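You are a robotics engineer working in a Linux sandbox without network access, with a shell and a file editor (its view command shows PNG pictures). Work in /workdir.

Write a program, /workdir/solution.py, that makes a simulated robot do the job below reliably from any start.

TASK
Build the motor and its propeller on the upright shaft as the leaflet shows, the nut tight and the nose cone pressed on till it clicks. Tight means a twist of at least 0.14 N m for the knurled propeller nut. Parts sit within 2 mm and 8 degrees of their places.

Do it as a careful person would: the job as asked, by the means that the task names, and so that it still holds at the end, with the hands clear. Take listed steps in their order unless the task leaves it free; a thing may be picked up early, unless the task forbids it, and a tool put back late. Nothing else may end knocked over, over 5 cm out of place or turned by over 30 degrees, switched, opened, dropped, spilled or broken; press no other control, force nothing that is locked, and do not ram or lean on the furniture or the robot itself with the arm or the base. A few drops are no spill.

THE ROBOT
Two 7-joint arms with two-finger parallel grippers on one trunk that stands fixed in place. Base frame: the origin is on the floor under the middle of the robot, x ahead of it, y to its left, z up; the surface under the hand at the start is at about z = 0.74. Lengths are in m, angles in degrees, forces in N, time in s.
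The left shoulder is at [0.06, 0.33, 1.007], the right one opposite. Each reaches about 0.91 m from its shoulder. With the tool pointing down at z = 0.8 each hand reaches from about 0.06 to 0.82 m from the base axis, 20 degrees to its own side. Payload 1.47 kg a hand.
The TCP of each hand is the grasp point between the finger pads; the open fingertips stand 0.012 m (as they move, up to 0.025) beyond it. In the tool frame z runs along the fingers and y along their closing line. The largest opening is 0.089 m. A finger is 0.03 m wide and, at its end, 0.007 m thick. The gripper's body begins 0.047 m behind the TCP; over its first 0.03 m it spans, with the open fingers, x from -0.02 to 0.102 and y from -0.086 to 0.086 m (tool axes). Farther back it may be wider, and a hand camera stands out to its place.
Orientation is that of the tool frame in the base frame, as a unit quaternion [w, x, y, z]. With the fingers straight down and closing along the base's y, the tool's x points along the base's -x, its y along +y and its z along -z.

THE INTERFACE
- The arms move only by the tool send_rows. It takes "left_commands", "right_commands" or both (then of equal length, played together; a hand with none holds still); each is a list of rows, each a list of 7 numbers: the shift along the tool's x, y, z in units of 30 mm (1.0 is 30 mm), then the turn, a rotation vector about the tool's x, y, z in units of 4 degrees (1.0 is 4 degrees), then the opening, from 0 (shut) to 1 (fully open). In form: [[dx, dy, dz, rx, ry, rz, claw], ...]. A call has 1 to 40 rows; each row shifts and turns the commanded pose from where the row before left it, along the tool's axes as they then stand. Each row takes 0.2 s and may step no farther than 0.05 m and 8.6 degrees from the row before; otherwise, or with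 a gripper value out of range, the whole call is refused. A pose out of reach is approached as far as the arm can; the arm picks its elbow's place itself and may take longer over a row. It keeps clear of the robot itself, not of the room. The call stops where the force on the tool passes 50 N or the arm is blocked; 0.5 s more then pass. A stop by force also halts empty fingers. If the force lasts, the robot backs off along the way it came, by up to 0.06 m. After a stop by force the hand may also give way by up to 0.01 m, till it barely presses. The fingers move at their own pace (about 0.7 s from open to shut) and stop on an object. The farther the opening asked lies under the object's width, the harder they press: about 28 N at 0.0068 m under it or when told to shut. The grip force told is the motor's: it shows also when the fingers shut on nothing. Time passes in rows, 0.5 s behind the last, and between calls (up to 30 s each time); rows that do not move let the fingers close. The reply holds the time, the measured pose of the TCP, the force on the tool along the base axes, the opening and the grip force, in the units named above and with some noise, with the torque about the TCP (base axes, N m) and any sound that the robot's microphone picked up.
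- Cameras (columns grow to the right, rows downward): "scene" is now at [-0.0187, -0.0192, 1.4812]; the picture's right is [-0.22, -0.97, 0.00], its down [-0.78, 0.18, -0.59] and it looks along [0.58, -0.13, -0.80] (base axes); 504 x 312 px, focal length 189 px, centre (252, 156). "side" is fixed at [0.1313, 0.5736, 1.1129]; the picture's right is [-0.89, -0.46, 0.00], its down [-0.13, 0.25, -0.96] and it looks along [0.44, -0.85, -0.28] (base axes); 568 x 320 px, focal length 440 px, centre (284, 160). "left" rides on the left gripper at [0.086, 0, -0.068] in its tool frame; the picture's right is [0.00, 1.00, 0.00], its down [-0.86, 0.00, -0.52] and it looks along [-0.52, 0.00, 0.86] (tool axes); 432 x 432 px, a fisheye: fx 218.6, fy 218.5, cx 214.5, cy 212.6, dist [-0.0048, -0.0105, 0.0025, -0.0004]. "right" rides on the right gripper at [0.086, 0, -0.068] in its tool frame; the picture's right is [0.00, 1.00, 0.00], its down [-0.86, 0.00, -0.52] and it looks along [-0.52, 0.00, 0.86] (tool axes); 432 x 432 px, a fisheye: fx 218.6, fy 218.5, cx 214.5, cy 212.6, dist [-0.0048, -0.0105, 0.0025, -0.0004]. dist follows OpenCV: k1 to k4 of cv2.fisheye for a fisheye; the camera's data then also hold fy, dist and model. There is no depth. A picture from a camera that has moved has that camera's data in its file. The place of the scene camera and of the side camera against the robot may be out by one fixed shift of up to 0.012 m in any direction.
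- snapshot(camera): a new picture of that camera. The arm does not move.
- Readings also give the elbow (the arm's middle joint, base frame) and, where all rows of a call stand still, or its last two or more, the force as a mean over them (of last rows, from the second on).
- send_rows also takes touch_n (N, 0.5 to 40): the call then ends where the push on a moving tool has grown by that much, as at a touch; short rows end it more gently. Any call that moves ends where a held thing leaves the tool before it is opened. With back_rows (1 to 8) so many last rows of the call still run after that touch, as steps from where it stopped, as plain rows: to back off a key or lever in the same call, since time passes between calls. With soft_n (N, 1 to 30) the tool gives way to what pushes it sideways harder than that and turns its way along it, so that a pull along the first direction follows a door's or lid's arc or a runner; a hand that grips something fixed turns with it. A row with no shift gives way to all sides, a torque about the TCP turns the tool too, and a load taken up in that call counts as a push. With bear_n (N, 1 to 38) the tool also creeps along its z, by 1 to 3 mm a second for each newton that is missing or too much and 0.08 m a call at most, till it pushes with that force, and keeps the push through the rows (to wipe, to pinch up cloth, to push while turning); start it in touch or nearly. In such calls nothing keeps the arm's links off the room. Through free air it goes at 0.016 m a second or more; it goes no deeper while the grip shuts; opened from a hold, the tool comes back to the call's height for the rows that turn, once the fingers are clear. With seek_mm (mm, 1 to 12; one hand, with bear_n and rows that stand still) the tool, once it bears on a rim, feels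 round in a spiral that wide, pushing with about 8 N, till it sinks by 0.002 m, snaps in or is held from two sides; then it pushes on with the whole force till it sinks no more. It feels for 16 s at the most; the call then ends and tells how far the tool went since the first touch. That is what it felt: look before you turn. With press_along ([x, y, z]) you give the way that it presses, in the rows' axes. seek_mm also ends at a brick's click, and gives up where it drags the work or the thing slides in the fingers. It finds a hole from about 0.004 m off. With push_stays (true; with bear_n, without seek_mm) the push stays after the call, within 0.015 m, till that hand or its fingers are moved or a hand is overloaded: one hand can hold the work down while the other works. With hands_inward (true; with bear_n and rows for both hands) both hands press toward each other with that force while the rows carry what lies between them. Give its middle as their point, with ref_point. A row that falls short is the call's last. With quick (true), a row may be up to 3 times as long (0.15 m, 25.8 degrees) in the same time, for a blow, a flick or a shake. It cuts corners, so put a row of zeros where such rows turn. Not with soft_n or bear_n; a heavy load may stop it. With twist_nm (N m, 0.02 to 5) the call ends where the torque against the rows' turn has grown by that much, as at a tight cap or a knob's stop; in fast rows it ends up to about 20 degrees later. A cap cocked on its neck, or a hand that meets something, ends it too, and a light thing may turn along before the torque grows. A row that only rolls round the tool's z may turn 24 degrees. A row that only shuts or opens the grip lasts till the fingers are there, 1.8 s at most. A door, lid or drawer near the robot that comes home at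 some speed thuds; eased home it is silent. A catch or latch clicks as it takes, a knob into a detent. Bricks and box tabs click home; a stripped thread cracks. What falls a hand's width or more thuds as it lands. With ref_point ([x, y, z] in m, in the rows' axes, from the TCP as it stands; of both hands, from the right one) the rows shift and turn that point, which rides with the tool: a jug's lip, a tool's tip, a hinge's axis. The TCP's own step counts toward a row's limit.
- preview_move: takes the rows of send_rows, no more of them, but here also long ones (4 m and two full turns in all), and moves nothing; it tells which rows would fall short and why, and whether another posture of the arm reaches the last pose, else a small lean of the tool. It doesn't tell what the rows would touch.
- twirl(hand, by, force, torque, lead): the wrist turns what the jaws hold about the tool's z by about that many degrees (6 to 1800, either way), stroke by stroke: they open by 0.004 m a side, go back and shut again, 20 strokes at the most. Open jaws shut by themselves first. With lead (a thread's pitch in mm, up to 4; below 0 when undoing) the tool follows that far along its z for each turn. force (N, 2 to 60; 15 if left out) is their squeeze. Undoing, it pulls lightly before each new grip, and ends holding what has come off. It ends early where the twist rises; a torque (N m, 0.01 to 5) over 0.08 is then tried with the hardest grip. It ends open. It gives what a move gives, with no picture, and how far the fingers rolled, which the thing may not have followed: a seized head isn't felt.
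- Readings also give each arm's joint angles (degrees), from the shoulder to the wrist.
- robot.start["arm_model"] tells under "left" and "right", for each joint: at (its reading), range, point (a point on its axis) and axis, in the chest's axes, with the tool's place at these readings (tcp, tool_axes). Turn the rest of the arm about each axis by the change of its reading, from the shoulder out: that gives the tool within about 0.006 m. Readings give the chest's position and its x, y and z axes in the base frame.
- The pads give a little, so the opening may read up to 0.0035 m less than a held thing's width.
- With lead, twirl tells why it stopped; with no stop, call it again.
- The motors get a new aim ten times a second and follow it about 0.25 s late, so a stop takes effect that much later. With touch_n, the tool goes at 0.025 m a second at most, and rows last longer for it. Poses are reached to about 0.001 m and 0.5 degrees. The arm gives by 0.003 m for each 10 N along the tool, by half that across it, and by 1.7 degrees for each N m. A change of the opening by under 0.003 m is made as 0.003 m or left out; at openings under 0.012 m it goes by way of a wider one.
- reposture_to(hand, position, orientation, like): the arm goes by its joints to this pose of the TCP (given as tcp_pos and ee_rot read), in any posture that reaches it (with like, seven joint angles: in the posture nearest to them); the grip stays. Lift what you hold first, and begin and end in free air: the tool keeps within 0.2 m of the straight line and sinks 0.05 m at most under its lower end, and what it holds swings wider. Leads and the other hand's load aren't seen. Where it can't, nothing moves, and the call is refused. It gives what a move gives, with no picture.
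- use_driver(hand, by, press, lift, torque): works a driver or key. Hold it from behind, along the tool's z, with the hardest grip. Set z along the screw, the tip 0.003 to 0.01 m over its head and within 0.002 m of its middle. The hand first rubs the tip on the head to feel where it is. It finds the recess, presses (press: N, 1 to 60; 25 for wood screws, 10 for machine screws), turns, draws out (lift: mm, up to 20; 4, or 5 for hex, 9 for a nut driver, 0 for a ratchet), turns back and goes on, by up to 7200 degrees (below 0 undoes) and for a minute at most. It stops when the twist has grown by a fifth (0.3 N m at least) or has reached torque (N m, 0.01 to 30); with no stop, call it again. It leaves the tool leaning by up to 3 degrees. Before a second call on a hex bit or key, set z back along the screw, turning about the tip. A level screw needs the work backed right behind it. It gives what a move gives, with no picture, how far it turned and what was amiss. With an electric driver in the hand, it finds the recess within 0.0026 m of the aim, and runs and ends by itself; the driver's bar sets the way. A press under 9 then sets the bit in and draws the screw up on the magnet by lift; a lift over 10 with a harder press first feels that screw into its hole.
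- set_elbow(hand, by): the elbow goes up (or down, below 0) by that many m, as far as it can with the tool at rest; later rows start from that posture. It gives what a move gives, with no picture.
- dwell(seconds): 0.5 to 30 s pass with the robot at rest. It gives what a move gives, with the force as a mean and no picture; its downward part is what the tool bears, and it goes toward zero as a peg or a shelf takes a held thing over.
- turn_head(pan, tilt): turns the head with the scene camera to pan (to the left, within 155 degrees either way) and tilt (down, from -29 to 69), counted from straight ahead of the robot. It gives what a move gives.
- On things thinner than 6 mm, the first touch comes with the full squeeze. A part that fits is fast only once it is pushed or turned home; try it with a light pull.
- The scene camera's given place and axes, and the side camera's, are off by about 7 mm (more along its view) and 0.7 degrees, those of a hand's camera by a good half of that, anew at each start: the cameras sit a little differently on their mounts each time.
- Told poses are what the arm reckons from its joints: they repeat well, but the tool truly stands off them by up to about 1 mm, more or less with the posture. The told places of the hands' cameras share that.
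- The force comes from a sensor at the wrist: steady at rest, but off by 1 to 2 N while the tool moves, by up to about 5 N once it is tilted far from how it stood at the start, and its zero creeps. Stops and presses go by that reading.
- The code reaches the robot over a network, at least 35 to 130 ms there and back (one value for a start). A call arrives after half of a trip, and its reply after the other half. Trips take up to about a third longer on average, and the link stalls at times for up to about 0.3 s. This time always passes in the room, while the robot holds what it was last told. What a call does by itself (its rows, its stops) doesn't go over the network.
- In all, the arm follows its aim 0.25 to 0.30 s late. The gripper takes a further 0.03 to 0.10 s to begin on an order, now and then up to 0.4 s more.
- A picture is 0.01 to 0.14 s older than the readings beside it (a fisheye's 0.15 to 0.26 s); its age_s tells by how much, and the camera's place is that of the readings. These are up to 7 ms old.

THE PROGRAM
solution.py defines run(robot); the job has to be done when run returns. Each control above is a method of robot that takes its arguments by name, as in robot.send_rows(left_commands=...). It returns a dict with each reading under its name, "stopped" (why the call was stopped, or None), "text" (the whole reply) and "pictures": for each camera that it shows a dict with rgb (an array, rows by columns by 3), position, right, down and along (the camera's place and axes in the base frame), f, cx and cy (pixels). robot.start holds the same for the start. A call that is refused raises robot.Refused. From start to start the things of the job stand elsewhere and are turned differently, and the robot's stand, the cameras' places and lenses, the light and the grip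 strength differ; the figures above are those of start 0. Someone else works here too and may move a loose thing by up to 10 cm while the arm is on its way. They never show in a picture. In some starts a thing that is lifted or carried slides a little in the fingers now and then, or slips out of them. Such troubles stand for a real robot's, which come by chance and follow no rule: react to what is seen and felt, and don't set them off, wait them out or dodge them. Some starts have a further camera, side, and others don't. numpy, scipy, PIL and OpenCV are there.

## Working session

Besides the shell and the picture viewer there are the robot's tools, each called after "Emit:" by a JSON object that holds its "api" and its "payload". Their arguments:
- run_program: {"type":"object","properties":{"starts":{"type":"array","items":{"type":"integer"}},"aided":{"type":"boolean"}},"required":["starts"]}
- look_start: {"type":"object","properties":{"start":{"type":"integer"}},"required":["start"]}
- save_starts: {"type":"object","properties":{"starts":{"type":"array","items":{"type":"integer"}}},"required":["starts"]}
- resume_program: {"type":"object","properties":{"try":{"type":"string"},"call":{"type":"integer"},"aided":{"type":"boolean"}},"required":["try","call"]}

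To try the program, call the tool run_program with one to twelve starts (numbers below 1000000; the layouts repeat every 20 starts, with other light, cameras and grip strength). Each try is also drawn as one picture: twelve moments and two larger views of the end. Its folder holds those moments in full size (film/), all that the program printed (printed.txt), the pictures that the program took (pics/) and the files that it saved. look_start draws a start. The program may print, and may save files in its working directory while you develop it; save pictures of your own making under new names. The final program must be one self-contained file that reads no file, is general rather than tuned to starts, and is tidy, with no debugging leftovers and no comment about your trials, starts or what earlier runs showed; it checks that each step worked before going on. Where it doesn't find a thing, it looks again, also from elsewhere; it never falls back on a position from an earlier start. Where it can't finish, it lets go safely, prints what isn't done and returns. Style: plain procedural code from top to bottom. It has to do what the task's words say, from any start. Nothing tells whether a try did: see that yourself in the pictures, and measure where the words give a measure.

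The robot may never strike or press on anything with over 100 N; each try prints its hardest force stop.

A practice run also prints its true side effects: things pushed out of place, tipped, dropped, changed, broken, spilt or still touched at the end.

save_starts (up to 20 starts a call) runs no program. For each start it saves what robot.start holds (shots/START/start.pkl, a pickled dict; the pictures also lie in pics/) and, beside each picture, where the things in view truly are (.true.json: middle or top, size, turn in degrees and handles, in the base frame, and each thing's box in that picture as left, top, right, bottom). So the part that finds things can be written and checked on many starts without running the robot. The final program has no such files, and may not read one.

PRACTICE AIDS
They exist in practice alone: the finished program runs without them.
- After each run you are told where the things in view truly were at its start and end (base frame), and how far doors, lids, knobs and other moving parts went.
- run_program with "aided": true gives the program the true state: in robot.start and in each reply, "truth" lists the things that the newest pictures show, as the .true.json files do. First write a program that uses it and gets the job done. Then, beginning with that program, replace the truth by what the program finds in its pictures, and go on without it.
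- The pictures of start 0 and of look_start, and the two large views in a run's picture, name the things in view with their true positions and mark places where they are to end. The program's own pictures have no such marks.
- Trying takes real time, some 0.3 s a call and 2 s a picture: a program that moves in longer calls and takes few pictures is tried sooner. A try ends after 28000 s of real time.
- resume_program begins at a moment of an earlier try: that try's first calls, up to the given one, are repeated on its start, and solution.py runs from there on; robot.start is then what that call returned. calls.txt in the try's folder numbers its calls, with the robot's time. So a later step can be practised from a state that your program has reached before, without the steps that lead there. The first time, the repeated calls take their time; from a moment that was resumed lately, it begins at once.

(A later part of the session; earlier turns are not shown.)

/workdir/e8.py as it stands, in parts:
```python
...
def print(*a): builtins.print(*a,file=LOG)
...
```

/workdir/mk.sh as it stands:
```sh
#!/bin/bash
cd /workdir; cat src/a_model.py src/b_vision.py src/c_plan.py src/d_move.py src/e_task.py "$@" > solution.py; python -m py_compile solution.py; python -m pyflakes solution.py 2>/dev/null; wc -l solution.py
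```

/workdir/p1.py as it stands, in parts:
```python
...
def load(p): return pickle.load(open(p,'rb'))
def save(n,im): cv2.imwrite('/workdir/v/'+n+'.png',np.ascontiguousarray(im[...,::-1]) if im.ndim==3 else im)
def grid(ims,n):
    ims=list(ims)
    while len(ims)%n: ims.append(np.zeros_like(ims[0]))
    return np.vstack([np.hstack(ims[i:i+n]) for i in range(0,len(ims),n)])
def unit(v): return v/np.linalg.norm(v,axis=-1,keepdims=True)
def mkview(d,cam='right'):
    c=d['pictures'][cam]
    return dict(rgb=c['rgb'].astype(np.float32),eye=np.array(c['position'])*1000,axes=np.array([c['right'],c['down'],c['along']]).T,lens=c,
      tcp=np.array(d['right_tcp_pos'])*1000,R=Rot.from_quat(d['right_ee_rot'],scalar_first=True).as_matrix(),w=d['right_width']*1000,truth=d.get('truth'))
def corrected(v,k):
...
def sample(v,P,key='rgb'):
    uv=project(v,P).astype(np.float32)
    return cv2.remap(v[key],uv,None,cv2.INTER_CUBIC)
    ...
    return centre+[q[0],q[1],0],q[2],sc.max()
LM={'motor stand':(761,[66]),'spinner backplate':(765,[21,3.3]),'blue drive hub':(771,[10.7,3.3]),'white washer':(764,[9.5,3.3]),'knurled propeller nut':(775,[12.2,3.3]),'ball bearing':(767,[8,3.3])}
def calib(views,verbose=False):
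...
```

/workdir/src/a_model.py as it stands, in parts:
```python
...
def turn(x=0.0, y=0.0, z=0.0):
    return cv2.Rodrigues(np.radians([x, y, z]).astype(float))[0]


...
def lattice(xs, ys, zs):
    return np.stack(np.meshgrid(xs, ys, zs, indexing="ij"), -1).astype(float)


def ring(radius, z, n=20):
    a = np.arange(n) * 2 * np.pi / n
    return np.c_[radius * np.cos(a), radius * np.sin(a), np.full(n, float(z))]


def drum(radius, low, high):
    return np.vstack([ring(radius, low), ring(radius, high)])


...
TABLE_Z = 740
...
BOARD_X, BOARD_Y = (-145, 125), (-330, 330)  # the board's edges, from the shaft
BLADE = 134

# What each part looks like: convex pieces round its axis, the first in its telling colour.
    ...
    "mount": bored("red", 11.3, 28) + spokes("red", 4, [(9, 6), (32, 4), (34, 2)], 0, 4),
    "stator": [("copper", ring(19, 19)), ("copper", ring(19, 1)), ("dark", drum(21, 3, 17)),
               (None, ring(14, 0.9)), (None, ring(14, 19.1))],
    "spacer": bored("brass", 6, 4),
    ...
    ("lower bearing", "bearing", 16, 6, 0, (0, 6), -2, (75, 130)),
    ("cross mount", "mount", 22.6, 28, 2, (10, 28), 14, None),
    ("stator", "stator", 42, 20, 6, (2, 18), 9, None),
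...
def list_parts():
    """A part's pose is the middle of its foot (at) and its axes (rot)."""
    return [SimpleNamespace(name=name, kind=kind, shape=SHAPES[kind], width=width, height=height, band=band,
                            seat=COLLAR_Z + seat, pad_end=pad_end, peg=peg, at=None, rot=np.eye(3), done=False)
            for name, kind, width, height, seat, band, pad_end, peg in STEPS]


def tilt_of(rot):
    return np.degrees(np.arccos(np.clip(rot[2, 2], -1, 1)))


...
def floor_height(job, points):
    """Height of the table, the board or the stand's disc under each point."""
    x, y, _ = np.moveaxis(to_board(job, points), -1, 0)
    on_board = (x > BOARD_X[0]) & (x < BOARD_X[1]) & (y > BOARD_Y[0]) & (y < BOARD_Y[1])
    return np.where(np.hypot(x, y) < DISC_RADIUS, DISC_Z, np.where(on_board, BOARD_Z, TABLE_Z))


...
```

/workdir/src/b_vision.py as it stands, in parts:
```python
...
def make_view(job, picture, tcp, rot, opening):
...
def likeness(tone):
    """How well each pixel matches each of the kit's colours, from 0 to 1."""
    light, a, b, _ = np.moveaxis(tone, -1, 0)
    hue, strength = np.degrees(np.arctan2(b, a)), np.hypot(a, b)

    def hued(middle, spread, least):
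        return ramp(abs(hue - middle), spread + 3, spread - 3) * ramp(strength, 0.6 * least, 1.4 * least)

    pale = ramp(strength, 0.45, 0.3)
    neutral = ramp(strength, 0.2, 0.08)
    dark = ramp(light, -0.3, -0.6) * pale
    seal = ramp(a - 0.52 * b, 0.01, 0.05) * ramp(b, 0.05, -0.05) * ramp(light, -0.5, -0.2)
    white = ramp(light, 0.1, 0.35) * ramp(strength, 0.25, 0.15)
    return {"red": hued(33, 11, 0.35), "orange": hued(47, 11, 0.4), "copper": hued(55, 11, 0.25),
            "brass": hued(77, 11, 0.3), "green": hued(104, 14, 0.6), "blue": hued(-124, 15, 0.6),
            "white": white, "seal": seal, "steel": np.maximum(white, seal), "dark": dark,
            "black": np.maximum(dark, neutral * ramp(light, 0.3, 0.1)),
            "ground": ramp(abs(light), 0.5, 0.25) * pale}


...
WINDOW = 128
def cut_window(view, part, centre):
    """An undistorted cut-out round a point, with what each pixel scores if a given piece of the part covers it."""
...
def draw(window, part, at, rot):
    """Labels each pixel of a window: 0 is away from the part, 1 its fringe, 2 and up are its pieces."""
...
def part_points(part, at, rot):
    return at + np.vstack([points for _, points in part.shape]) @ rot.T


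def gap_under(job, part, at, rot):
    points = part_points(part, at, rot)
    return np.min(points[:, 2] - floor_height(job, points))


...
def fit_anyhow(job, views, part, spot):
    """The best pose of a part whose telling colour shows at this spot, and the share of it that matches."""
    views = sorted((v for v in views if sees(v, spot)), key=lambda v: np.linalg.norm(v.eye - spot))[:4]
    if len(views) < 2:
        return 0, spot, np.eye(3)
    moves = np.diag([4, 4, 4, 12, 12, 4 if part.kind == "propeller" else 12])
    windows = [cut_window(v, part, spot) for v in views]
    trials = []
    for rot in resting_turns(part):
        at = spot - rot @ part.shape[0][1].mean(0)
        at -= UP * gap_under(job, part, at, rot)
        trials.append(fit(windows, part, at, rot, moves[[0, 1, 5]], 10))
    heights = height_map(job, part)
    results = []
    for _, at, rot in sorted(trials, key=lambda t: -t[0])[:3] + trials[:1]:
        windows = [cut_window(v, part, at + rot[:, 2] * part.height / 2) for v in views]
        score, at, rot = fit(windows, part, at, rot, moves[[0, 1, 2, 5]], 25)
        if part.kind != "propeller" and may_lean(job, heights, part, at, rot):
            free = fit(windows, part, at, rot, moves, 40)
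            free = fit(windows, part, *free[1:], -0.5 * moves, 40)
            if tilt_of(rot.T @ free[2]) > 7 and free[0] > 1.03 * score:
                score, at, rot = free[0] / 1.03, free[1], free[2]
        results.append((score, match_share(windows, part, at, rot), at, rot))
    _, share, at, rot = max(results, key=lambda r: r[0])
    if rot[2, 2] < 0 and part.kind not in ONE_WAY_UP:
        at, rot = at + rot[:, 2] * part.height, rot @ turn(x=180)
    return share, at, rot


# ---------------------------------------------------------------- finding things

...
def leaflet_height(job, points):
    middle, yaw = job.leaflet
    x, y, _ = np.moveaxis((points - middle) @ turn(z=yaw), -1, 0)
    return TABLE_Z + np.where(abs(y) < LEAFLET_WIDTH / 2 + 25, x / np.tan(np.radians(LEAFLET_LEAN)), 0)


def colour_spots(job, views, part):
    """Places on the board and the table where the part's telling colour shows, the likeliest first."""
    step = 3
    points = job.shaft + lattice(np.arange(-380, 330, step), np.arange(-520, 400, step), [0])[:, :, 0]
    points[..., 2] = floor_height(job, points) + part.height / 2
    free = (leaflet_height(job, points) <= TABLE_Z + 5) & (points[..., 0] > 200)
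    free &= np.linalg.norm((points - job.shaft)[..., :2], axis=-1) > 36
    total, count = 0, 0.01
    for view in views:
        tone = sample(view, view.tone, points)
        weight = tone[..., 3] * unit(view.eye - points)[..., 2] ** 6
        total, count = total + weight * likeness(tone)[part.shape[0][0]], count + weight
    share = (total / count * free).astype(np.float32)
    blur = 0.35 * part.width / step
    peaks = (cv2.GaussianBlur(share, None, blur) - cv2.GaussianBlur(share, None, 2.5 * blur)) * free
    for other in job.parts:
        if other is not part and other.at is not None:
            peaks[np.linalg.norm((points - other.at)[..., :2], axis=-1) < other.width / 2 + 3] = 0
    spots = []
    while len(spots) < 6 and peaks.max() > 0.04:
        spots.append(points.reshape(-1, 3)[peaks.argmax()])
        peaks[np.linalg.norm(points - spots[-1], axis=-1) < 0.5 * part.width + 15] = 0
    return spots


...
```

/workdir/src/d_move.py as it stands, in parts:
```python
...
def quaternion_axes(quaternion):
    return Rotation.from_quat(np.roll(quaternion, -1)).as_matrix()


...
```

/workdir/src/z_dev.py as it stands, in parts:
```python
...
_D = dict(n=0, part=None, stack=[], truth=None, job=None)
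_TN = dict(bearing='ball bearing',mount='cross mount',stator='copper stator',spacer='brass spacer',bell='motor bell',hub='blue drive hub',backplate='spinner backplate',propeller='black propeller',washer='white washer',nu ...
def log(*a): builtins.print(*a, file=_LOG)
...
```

```bash
cd /workdir && cat > o.py <<'EOF'
import sys,pickle,time,glob,os
exec(''.join(open(f'/workdir/src/{n}.py').read() for n in ('a_model','b_vision','c_plan','d_move','e_task')))
from p1 import load,save,grid
np.set_printoptions(suppress=True,linewidth=200,precision=2)
TN=dict(bearing='ball bearing',mount='cross mount',stator='copper stator',spacer='brass spacer',bell='motor bell',hub='blue drive hub',backplate='spinner backplate',propeller='black propeller',washer='white washer',nut='knurled propeller nut',cone='green nose cone')
def V(job,f):
    d=load(f);v=make_view(job,d['pictures']['right'],np.array(d['right_tcp_pos'])*1000,quaternion_axes(d['right_ee_rot']),d['right_width']*1000)
    v.truth=d.get('truth');v.d=d;v.f=f;return v
def tr(v,n): return [t for t in v.truth or [] if t['name']==TN.get(n,n)]
def J(f):
    job=SimpleNamespace(**load(f));old=job.parts;job.parts=list_parts()
    for p,q in zip(job.parts,old): p.at,p.rot,p.done=q.at,q.rot,q.done
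    return job
def P(job,kind): return [p for p in job.parts if p.kind==kind][0]
def crop(v,c,half,size=200):
    along=unit(c-v.eye);right=unit(np.cross(v.axes[:,1],along));axes=np.array([right,np.cross(along,right),along]).T
    st=np.linspace(-half,half,size);pts=c+lattice(st,st,[0])[:,:,0].swapaxes(0,1)@axes.T
    return pts,np.clip(255*(np.maximum(sample(v,v.rgb,pts,cv2.INTER_CUBIC),0)/255)**.8,0,255).astype(np.uint8)
def overlay(v,part,at,rot,size=200):
    c=at+rot[:,2]*part.height/2;w=cut_window(v,part,c)
    half=max(np.abs(p).max() for _,p in part.shape)+20
    im=crop(v,c,half,size)[1]
    L=cv2.resize(draw(w,part,at,rot).reshape(WINDOW,WINDOW),(size,size),interpolation=cv2.INTER_NEAREST_EXACT);L[L==1]=0
    e=(L!=np.roll(L,1,0))|(L!=np.roll(L,1,1));im[e]=im[e]//2+np.array([0,127,127],np.uint8)
    return im
def g3(a): return np.repeat(np.clip(a*255,0,255).astype(np.uint8)[...,None],3,2)
EOF
cat > t6.py <<'EOF'
from o import *
ims=[]
for run,ns in (('010_start10',(15,19,85,87,89)),('010_start12',(61,63,65))):
    job=J(f'runs/{run}/job.pkl')
    row=[[],[],[]]
    for n in ns:
        v=V(job,glob.glob(f'runs/{run}/p{n:04d}*')[0]);c=np.array(tr(v,'stator')[0]['centre'])*1000
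        pts,im=crop(v,c,41,180);t=sample(v,v.tone,pts);L=likeness(t)
        ims.append(np.vstack([im,g3(L['copper']),g3(L['dark']),g3(L['ground'])]))
        tt=sample(v,v.tone,(c+ring(16.5,9,60))[None])[0];print(np.percentile(np.degrees(np.arctan2(tt[:,2],tt[:,1])),[10,50,90]),np.percentile(np.hypot(tt[:,1],tt[:,2]),[10,50,90]))
save('a',np.hstack(ims))
EOF
python t6.py
```

```text
[45.1  52.82 56.86] [0.53 0.78 1.07]
[53.15 56.   60.73] [0.56 0.77 1.15]
[48.14 54.35 57.89] [0.53 0.74 1.04]
[50.88 56.53 60.79] [0.42 0.56 0.86]
[51.84 55.57 57.83] [0.56 0.73 1.01]
[50.38 53.86 56.58] [0.65 0.76 0.9 ]
[41.8  49.67 56.79] [0.24 0.34 0.68]
[51.45 55.61 60.71] [0.51 0.63 1.07]
```

View /workdir/v/a.png

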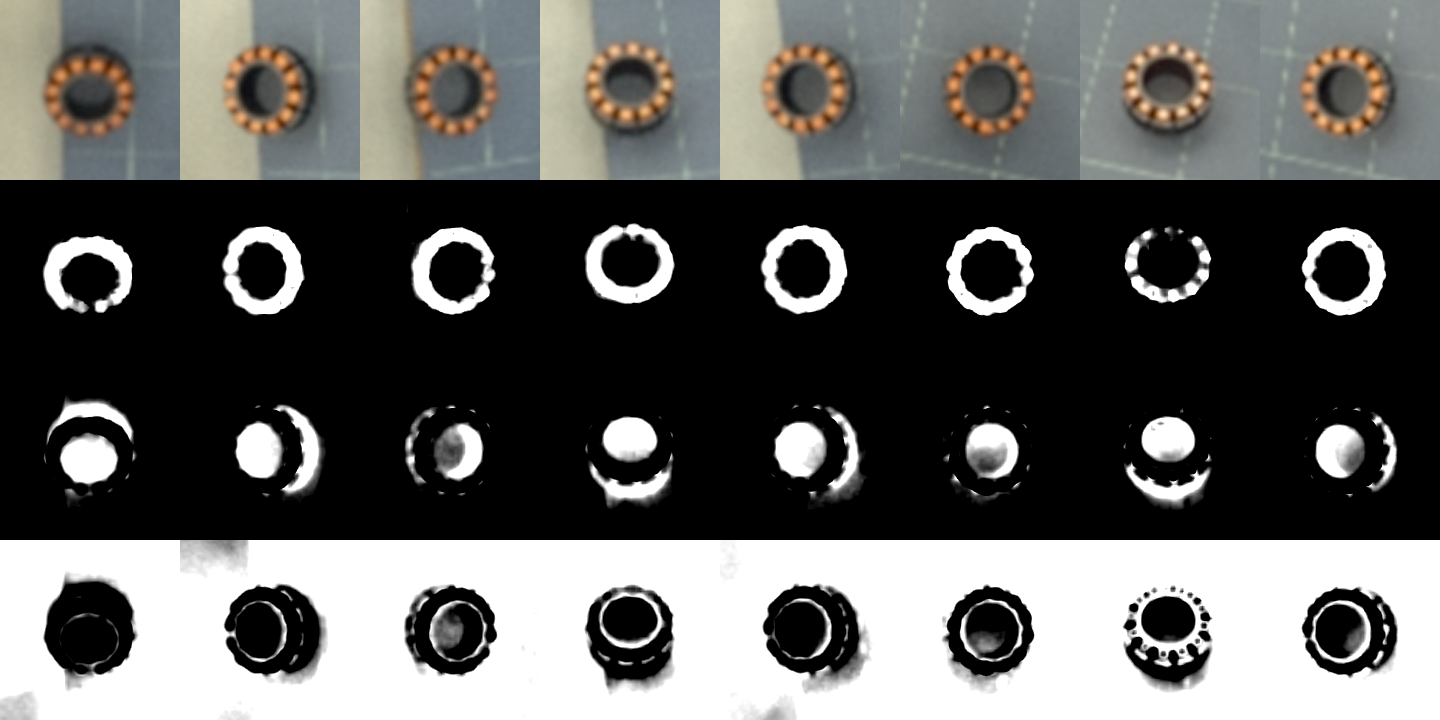

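```bash
cd /workdir && python - <<'EOF'
s=open('src/a_model.py').read()
s=s.replace('''[("copper", ring(19, 19)), ("copper", ring(19, 1)), ("dark", drum(21, 3, 17)),
               (None, ring(14, 0.9)), (None, ring(14, 19.1))]''','''[("copper", ring(21, 18)), ("copper", ring(21, 2)), ("dark", drum(21, 1, 19)),
               (None, ring(13.5, 1.9)), (None, ring(13.5, 18.1))]''')
s=s.replace('("dark", drum(21, 1, 19))','("dark", drum(21, 2, 18))')
open('src/a_model.py','w').write(s)
EOF
cat > t7.py <<'EOF'
from o import *
import o
ims=[]
for run,ns in (('010_start10',range(3,20,2)),('010_start10',(85,87,89)),('010_start10',range(61,72,2)),('010_start12',(61,63,65))):
    job=J(f'runs/{run}/job.pkl');part=P(job,'stator')
    views=[V(job,glob.glob(f'runs/{run}/p{n:04d}*')[0]) for n in ns]
    print([t['centre'] for v in views for t in tr(v,'stator')][0])
    for spot in colour_spots(job,views,part):
        sh,at,rot=fit_anyhow(job,views,part,spot);print('  ',spot,round(sh,2),at+rot[:,2]*10,tilt_of(rot),gap_under(job,part,at,rot))
EOF
python t7.py
```

```text
[0.459, -0.159, 0.759]
   [ 320.77 -720.28  750.  ] 0.37 [ 316.71 -692.41  762.34] 90.0 1.6002569515177356
   [ 302.77 -558.28  750.  ] 0.24 [ 326.07 -575.16  764.77] 90.0 4.025666007272889
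   [ 278.77 -585.28  750.  ] 0.38 [ 249.93 -605.88  764.9 ] 90.0 4.154979439364638
   [ 245.77 -603.28  750.  ] 0.39 [ 243.82 -607.93  761.32] 90.0 0.5753645030672487
   [ 500.77 -495.28  759.  ] -0.15 [ 500.53 -475.08  732.06] 59.89317081757212 -39.093332625583
   [ 455.77 -159.28  759.  ] 0.68 [ 458.57 -159.22  757.73] 0.0 0.627892392132253
[0.459, -0.159, 0.759]
   [ 266.77 -534.28  750.  ] 0 [ 266.77 -534.28  760.  ] 0.0 11.899999999999977
   [ 287.77 -504.28  750.  ] 0 [ 287.77 -504.28  760.  ] 0.0 11.899999999999977
   [ 506.77 -504.28  759.  ] 0 [ 506.77 -504.28  769.  ] 0.0 11.899999999999977
   [ 209.77 -381.28  750.  ] 0.32 [ 202.47 -345.3   759.38] 90.0 -1.3611396254689225
   [ 506.77 -267.28  759.  ] -0.31 [ 506.82 -325.96  747.76] 90.0 -21.98450945302909
   [ 287.77 -468.28  750.  ] 0 [ 287.77 -468.28  760.  ] 0.0 11.899999999999977
[0.459, -0.159, 0.759]
   [ 251.77 -441.28  750.  ] 0 [ 251.77 -441.28  760.  ] 0.0 11.899999999999977
   [ 299.77 -666.28  750.  ] 0 [ 299.77 -666.28  760.  ] 0.0 11.899999999999977
   [ 308.77 -516.28  750.  ] 0 [ 308.77 -516.28  760.  ] 0.0 11.899999999999977
   [ 275.77 -639.28  750.  ] 0 [ 275.77 -639.28  760.  ] 0.0 11.899999999999977
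   [ 506.77 -498.28  759.  ] -0.84 [ 513.47 -505.28  713.17] 81.89394630189051 -57.660702136072246
   [ 254.77 -609.28  750.  ] 0 [ 254.77 -609.28  760.  ] 0.0 11.899999999999977
[0.367, -0.062, 0.759]
   [ 353.07 -267.18  759.  ] -0.06 [ 357.6  -301.13  779.39] 82.2087855047823 8.564239975395935
   [365.07 -63.18 759.  ] 0.34 [366.21 -62.21 758.  ] 0.0 0.8969435726986603
```

```bash
cd /workdir && cat > t6.py <<'EOF'
from o import *
ims=[]
for run,ns in (('010_start10',(3,5,87)),):
    job=J(f'runs/{run}/job.pkl')
    for n in ns:
        v=V(job,glob.glob(f'runs/{run}/p{n:04d}*')[0]);L=likeness(v.tone)
        ims.append(np.vstack([v.rgb.astype(np.uint8),g3(L['copper'])]))
save('a',np.hstack(ims))
EOF
python t6.py
```

```text
(no output)
```

View /workdir/v/a.png

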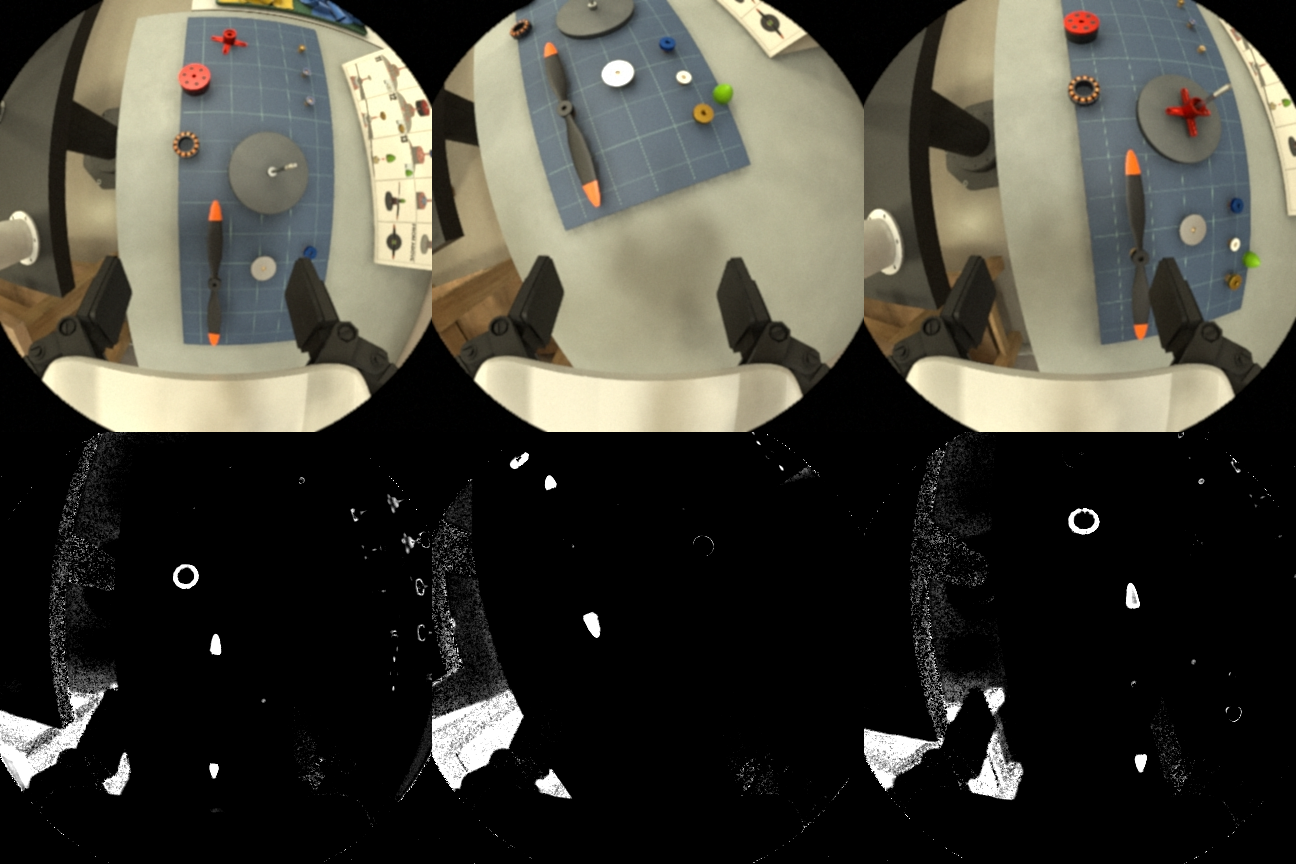

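```bash
cd /workdir && cat > t6.py <<'EOF'
from o import *
ims=[]
JJ=load('jobs.pkl')
for run,job in list(JJ.items())[:18]:
    v=V(job,run+'/over.pkl')
    pts=job.shaft+lattice(np.arange(330,-400,-4),np.arange(520,-700,-4),[740])[:,:,0]
    im=sample(v,v.rgb,pts).astype(np.uint8);im[(330+250)//4,::3]=(255,0,0);ims.append(im)
save('a',grid(ims,5))
EOF
python t6.py
```

```text
(no output)
```

View /workdir/v/a.png

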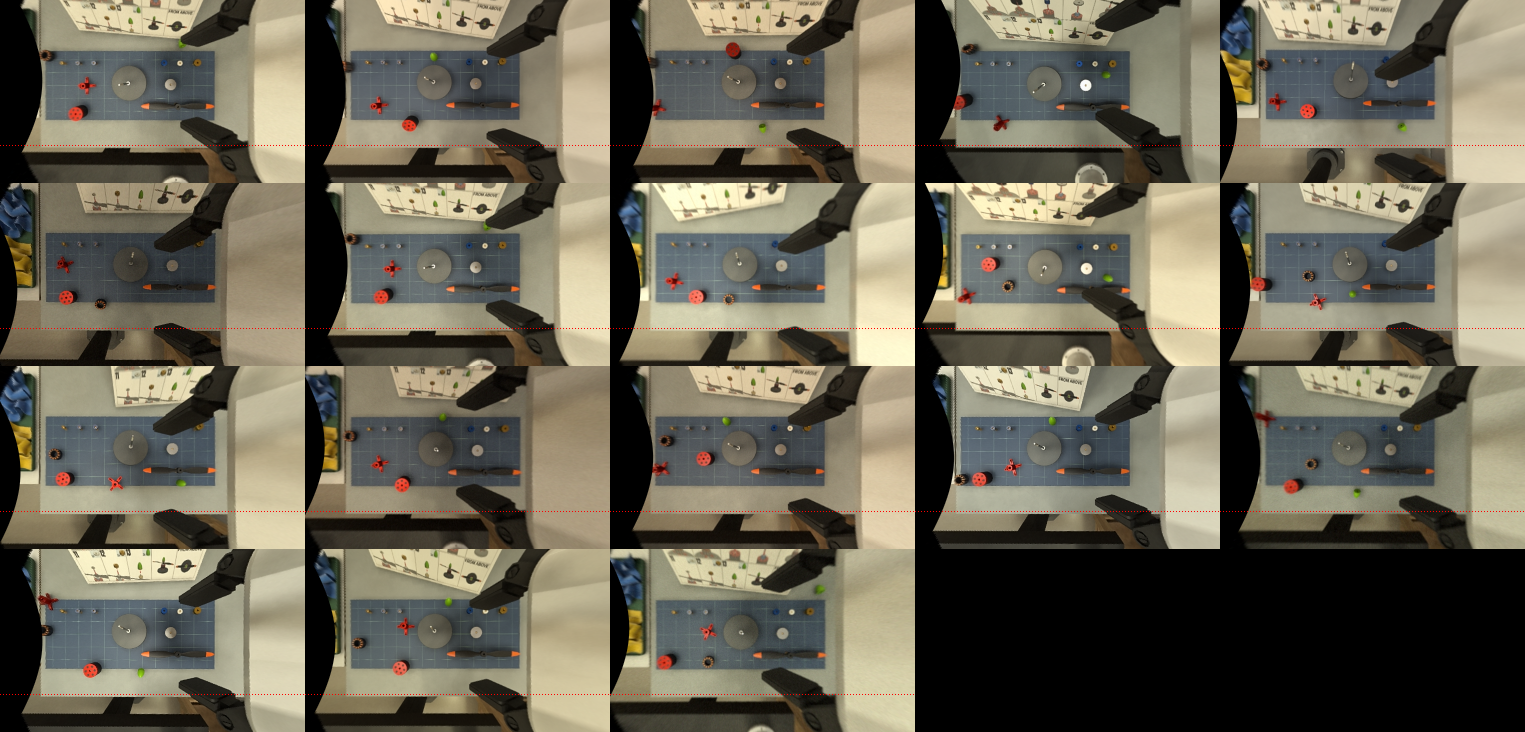

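```bash
cd /workdir && python - <<'EOF'
s=open('src/b_vision.py').read()
s=s.replace('''    points = job.shaft + lattice(np.arange(-380, 330, step), np.arange(-520, 400, step), [0])[:, :, 0]
''','''    points = lattice(np.arange(*TABLE_X, step), np.arange(*TABLE_Y, step), [0])[:, :, 0]
    points = job.shaft + points @ turn(z=job.board_yaw).T
''')
s=s.replace('''    free = (leaflet_height(job, points) <= TABLE_Z + 5) & (points[..., 0] > 200)
    free &= np.linalg.norm((points - job.shaft)[..., :2], axis=-1) > 36
    total, count = 0, 0.01
    for view in views:
        tone = sample(view, view.tone, points)
        weight = tone[..., 3] * unit(view.eye - points)[..., 2] ** 6
        total, count = total + weight * likeness(tone)[part.shape[0][0]], count + weight
    share = (total / count * free).astype(np.float32)
''','''    tones = np.array([sample(view, view.tone, points) for view in views])
    weights = tones[..., 3] * [unit(view.eye - points)[..., 2] ** 6 for view in views] + 1e-9
    free = (leaflet_height(job, points) <= TABLE_Z + 5) & (tones[..., 3].sum(0) >= 2)
    free &= np.linalg.norm((points - job.shaft)[..., :2], axis=-1) > 36
    share = (np.average(likeness(tones)[part.shape[0][0]], 0, weights) * free).astype(np.float32)
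''')
s=s.replace('"copper": hued(55, 11, 0.25)','"copper": hued(53, 14, 0.22)').replace('len(spots) < 6','len(spots) < 8')
open('src/b_vision.py','w').write(s)
s=open('src/a_model.py').read()
s=s.replace('''BLADE = 134
''','''TABLE_X, TABLE_Y = (-255, 330), (-560, 390)  # the same for the part of the table where things can lie
''')
open('src/a_model.py','w').write(s)
EOF
grep -n BLADE src/*; python t7.py; ./mk.sh src/z_dev.py
```

```text
[0.459, -0.159, 0.759]
   [ 454.82 -157.12  759.  ] 0.76 [ 458.18 -159.14  757.21] 0.0 0.1148907310357572
   [ 502.69 -265.18  759.  ] -0.22 [ 501.76 -321.65  736.4 ] 59.43881851989977 -34.70035409180423
   [ 502.4  -496.18  759.  ] -0.1 [ 503.48 -476.93  742.36] 54.055540417608746 -28.194889935706897
   [ 334.13 -717.97  750.  ] 0.35 [ 321.48 -708.8   763.23] 90.0 2.488700617289396
   [ 334.33 -552.97  750.  ] 0.28 [ 299.99 -557.96  779.86] 90.0 19.122197820932797
   [ 334.44 -465.97  750.  ] -0.16 [ 207.5  -426.71  744.41] 90.0 -16.328112026102644
[0.459, -0.159, 0.759]
   [ 505.69 -265.18  759.  ] -0.3 [ 506.44 -325.27  748.53] 90.0 -21.210099746949595
   [ 457.82 -157.12  759.  ] 0.65 [ 459.2  -159.18  758.01] 7.5660694408083655 -1.6871066405332158
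   [434.22 160.91 750.  ] 0.0 [474.51 267.43 748.1 ] 1.2074182697257333e-06 0.0
   [668.09  58.62 759.  ] 0.0 [763.45 194.27 757.1 ] 0.0 9.0
[0.459, -0.159, 0.759]
   [ 505.69 -265.18  759.  ] -0.27 [ 507.39 -310.31  763.74] 77.71465504683063 -7.405490333002717
   [ 505.4  -499.18  759.  ] 0.16 [ 514.54 -503.39  708.66] 90.0 -61.07967623508762
   [ 454.82 -157.12  759.  ] 0.73 [ 458.36 -159.    756.92] 0.0 -0.1784026055912591
[0.367, -0.062, 0.759]
   [ 355.15 -268.28  759.  ] 0.06 [ 357.77 -302.2   779.57] 81.9339573213803 8.676123039009212
   [366.92 -64.27 759.  ] 0.47 [366.14 -62.35 757.5 ] 0.0 0.3982603852014108
   [183.63 187.52 750.  ] -0.09 [179.85 178.49 747.89] 53.23461468649723 -13.714907215289713
1216 solution.py
```

```bash
cd /workdir && python - <<'EOF'
s=open('src/b_vision.py').read()
s=s.replace('''        at, rot = at + rot[:, 2] * part.height, rot @ turn(x=180)
    return share, at, rot''','''        at, rot = at + rot[:, 2] * part.height, rot @ turn(x=180)
    floor = floor_height(job, part_points(part, at, rot)).max()
    if tilt_of(rot) < 1 and abs(at[2] - floor) < 4:
        at[2] = floor
    return share, at, rot''')
open('src/b_vision.py','w').write(s)
EOF
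./mk.sh src/z_dev.py; cat > sm.sh <<'EOF'
#!/bin/bash
# short summary of a run
for d in /workdir/runs/$1_start*; do echo "#### $(basename $d) $(tail -1 $d/printed.txt | cut -c1-120)"; grep -E 'TROUBLE|Traceback|Error|left the tool|REFUSED|plan_turnover|seat False|thud' $d/log.txt | sed 's/J \[[^]]*\]//' | cut -c1-${2:-170} | head -${3:-14}; done
EOF
chmod +x sm.sh
```

```text
1219 solution.py
```

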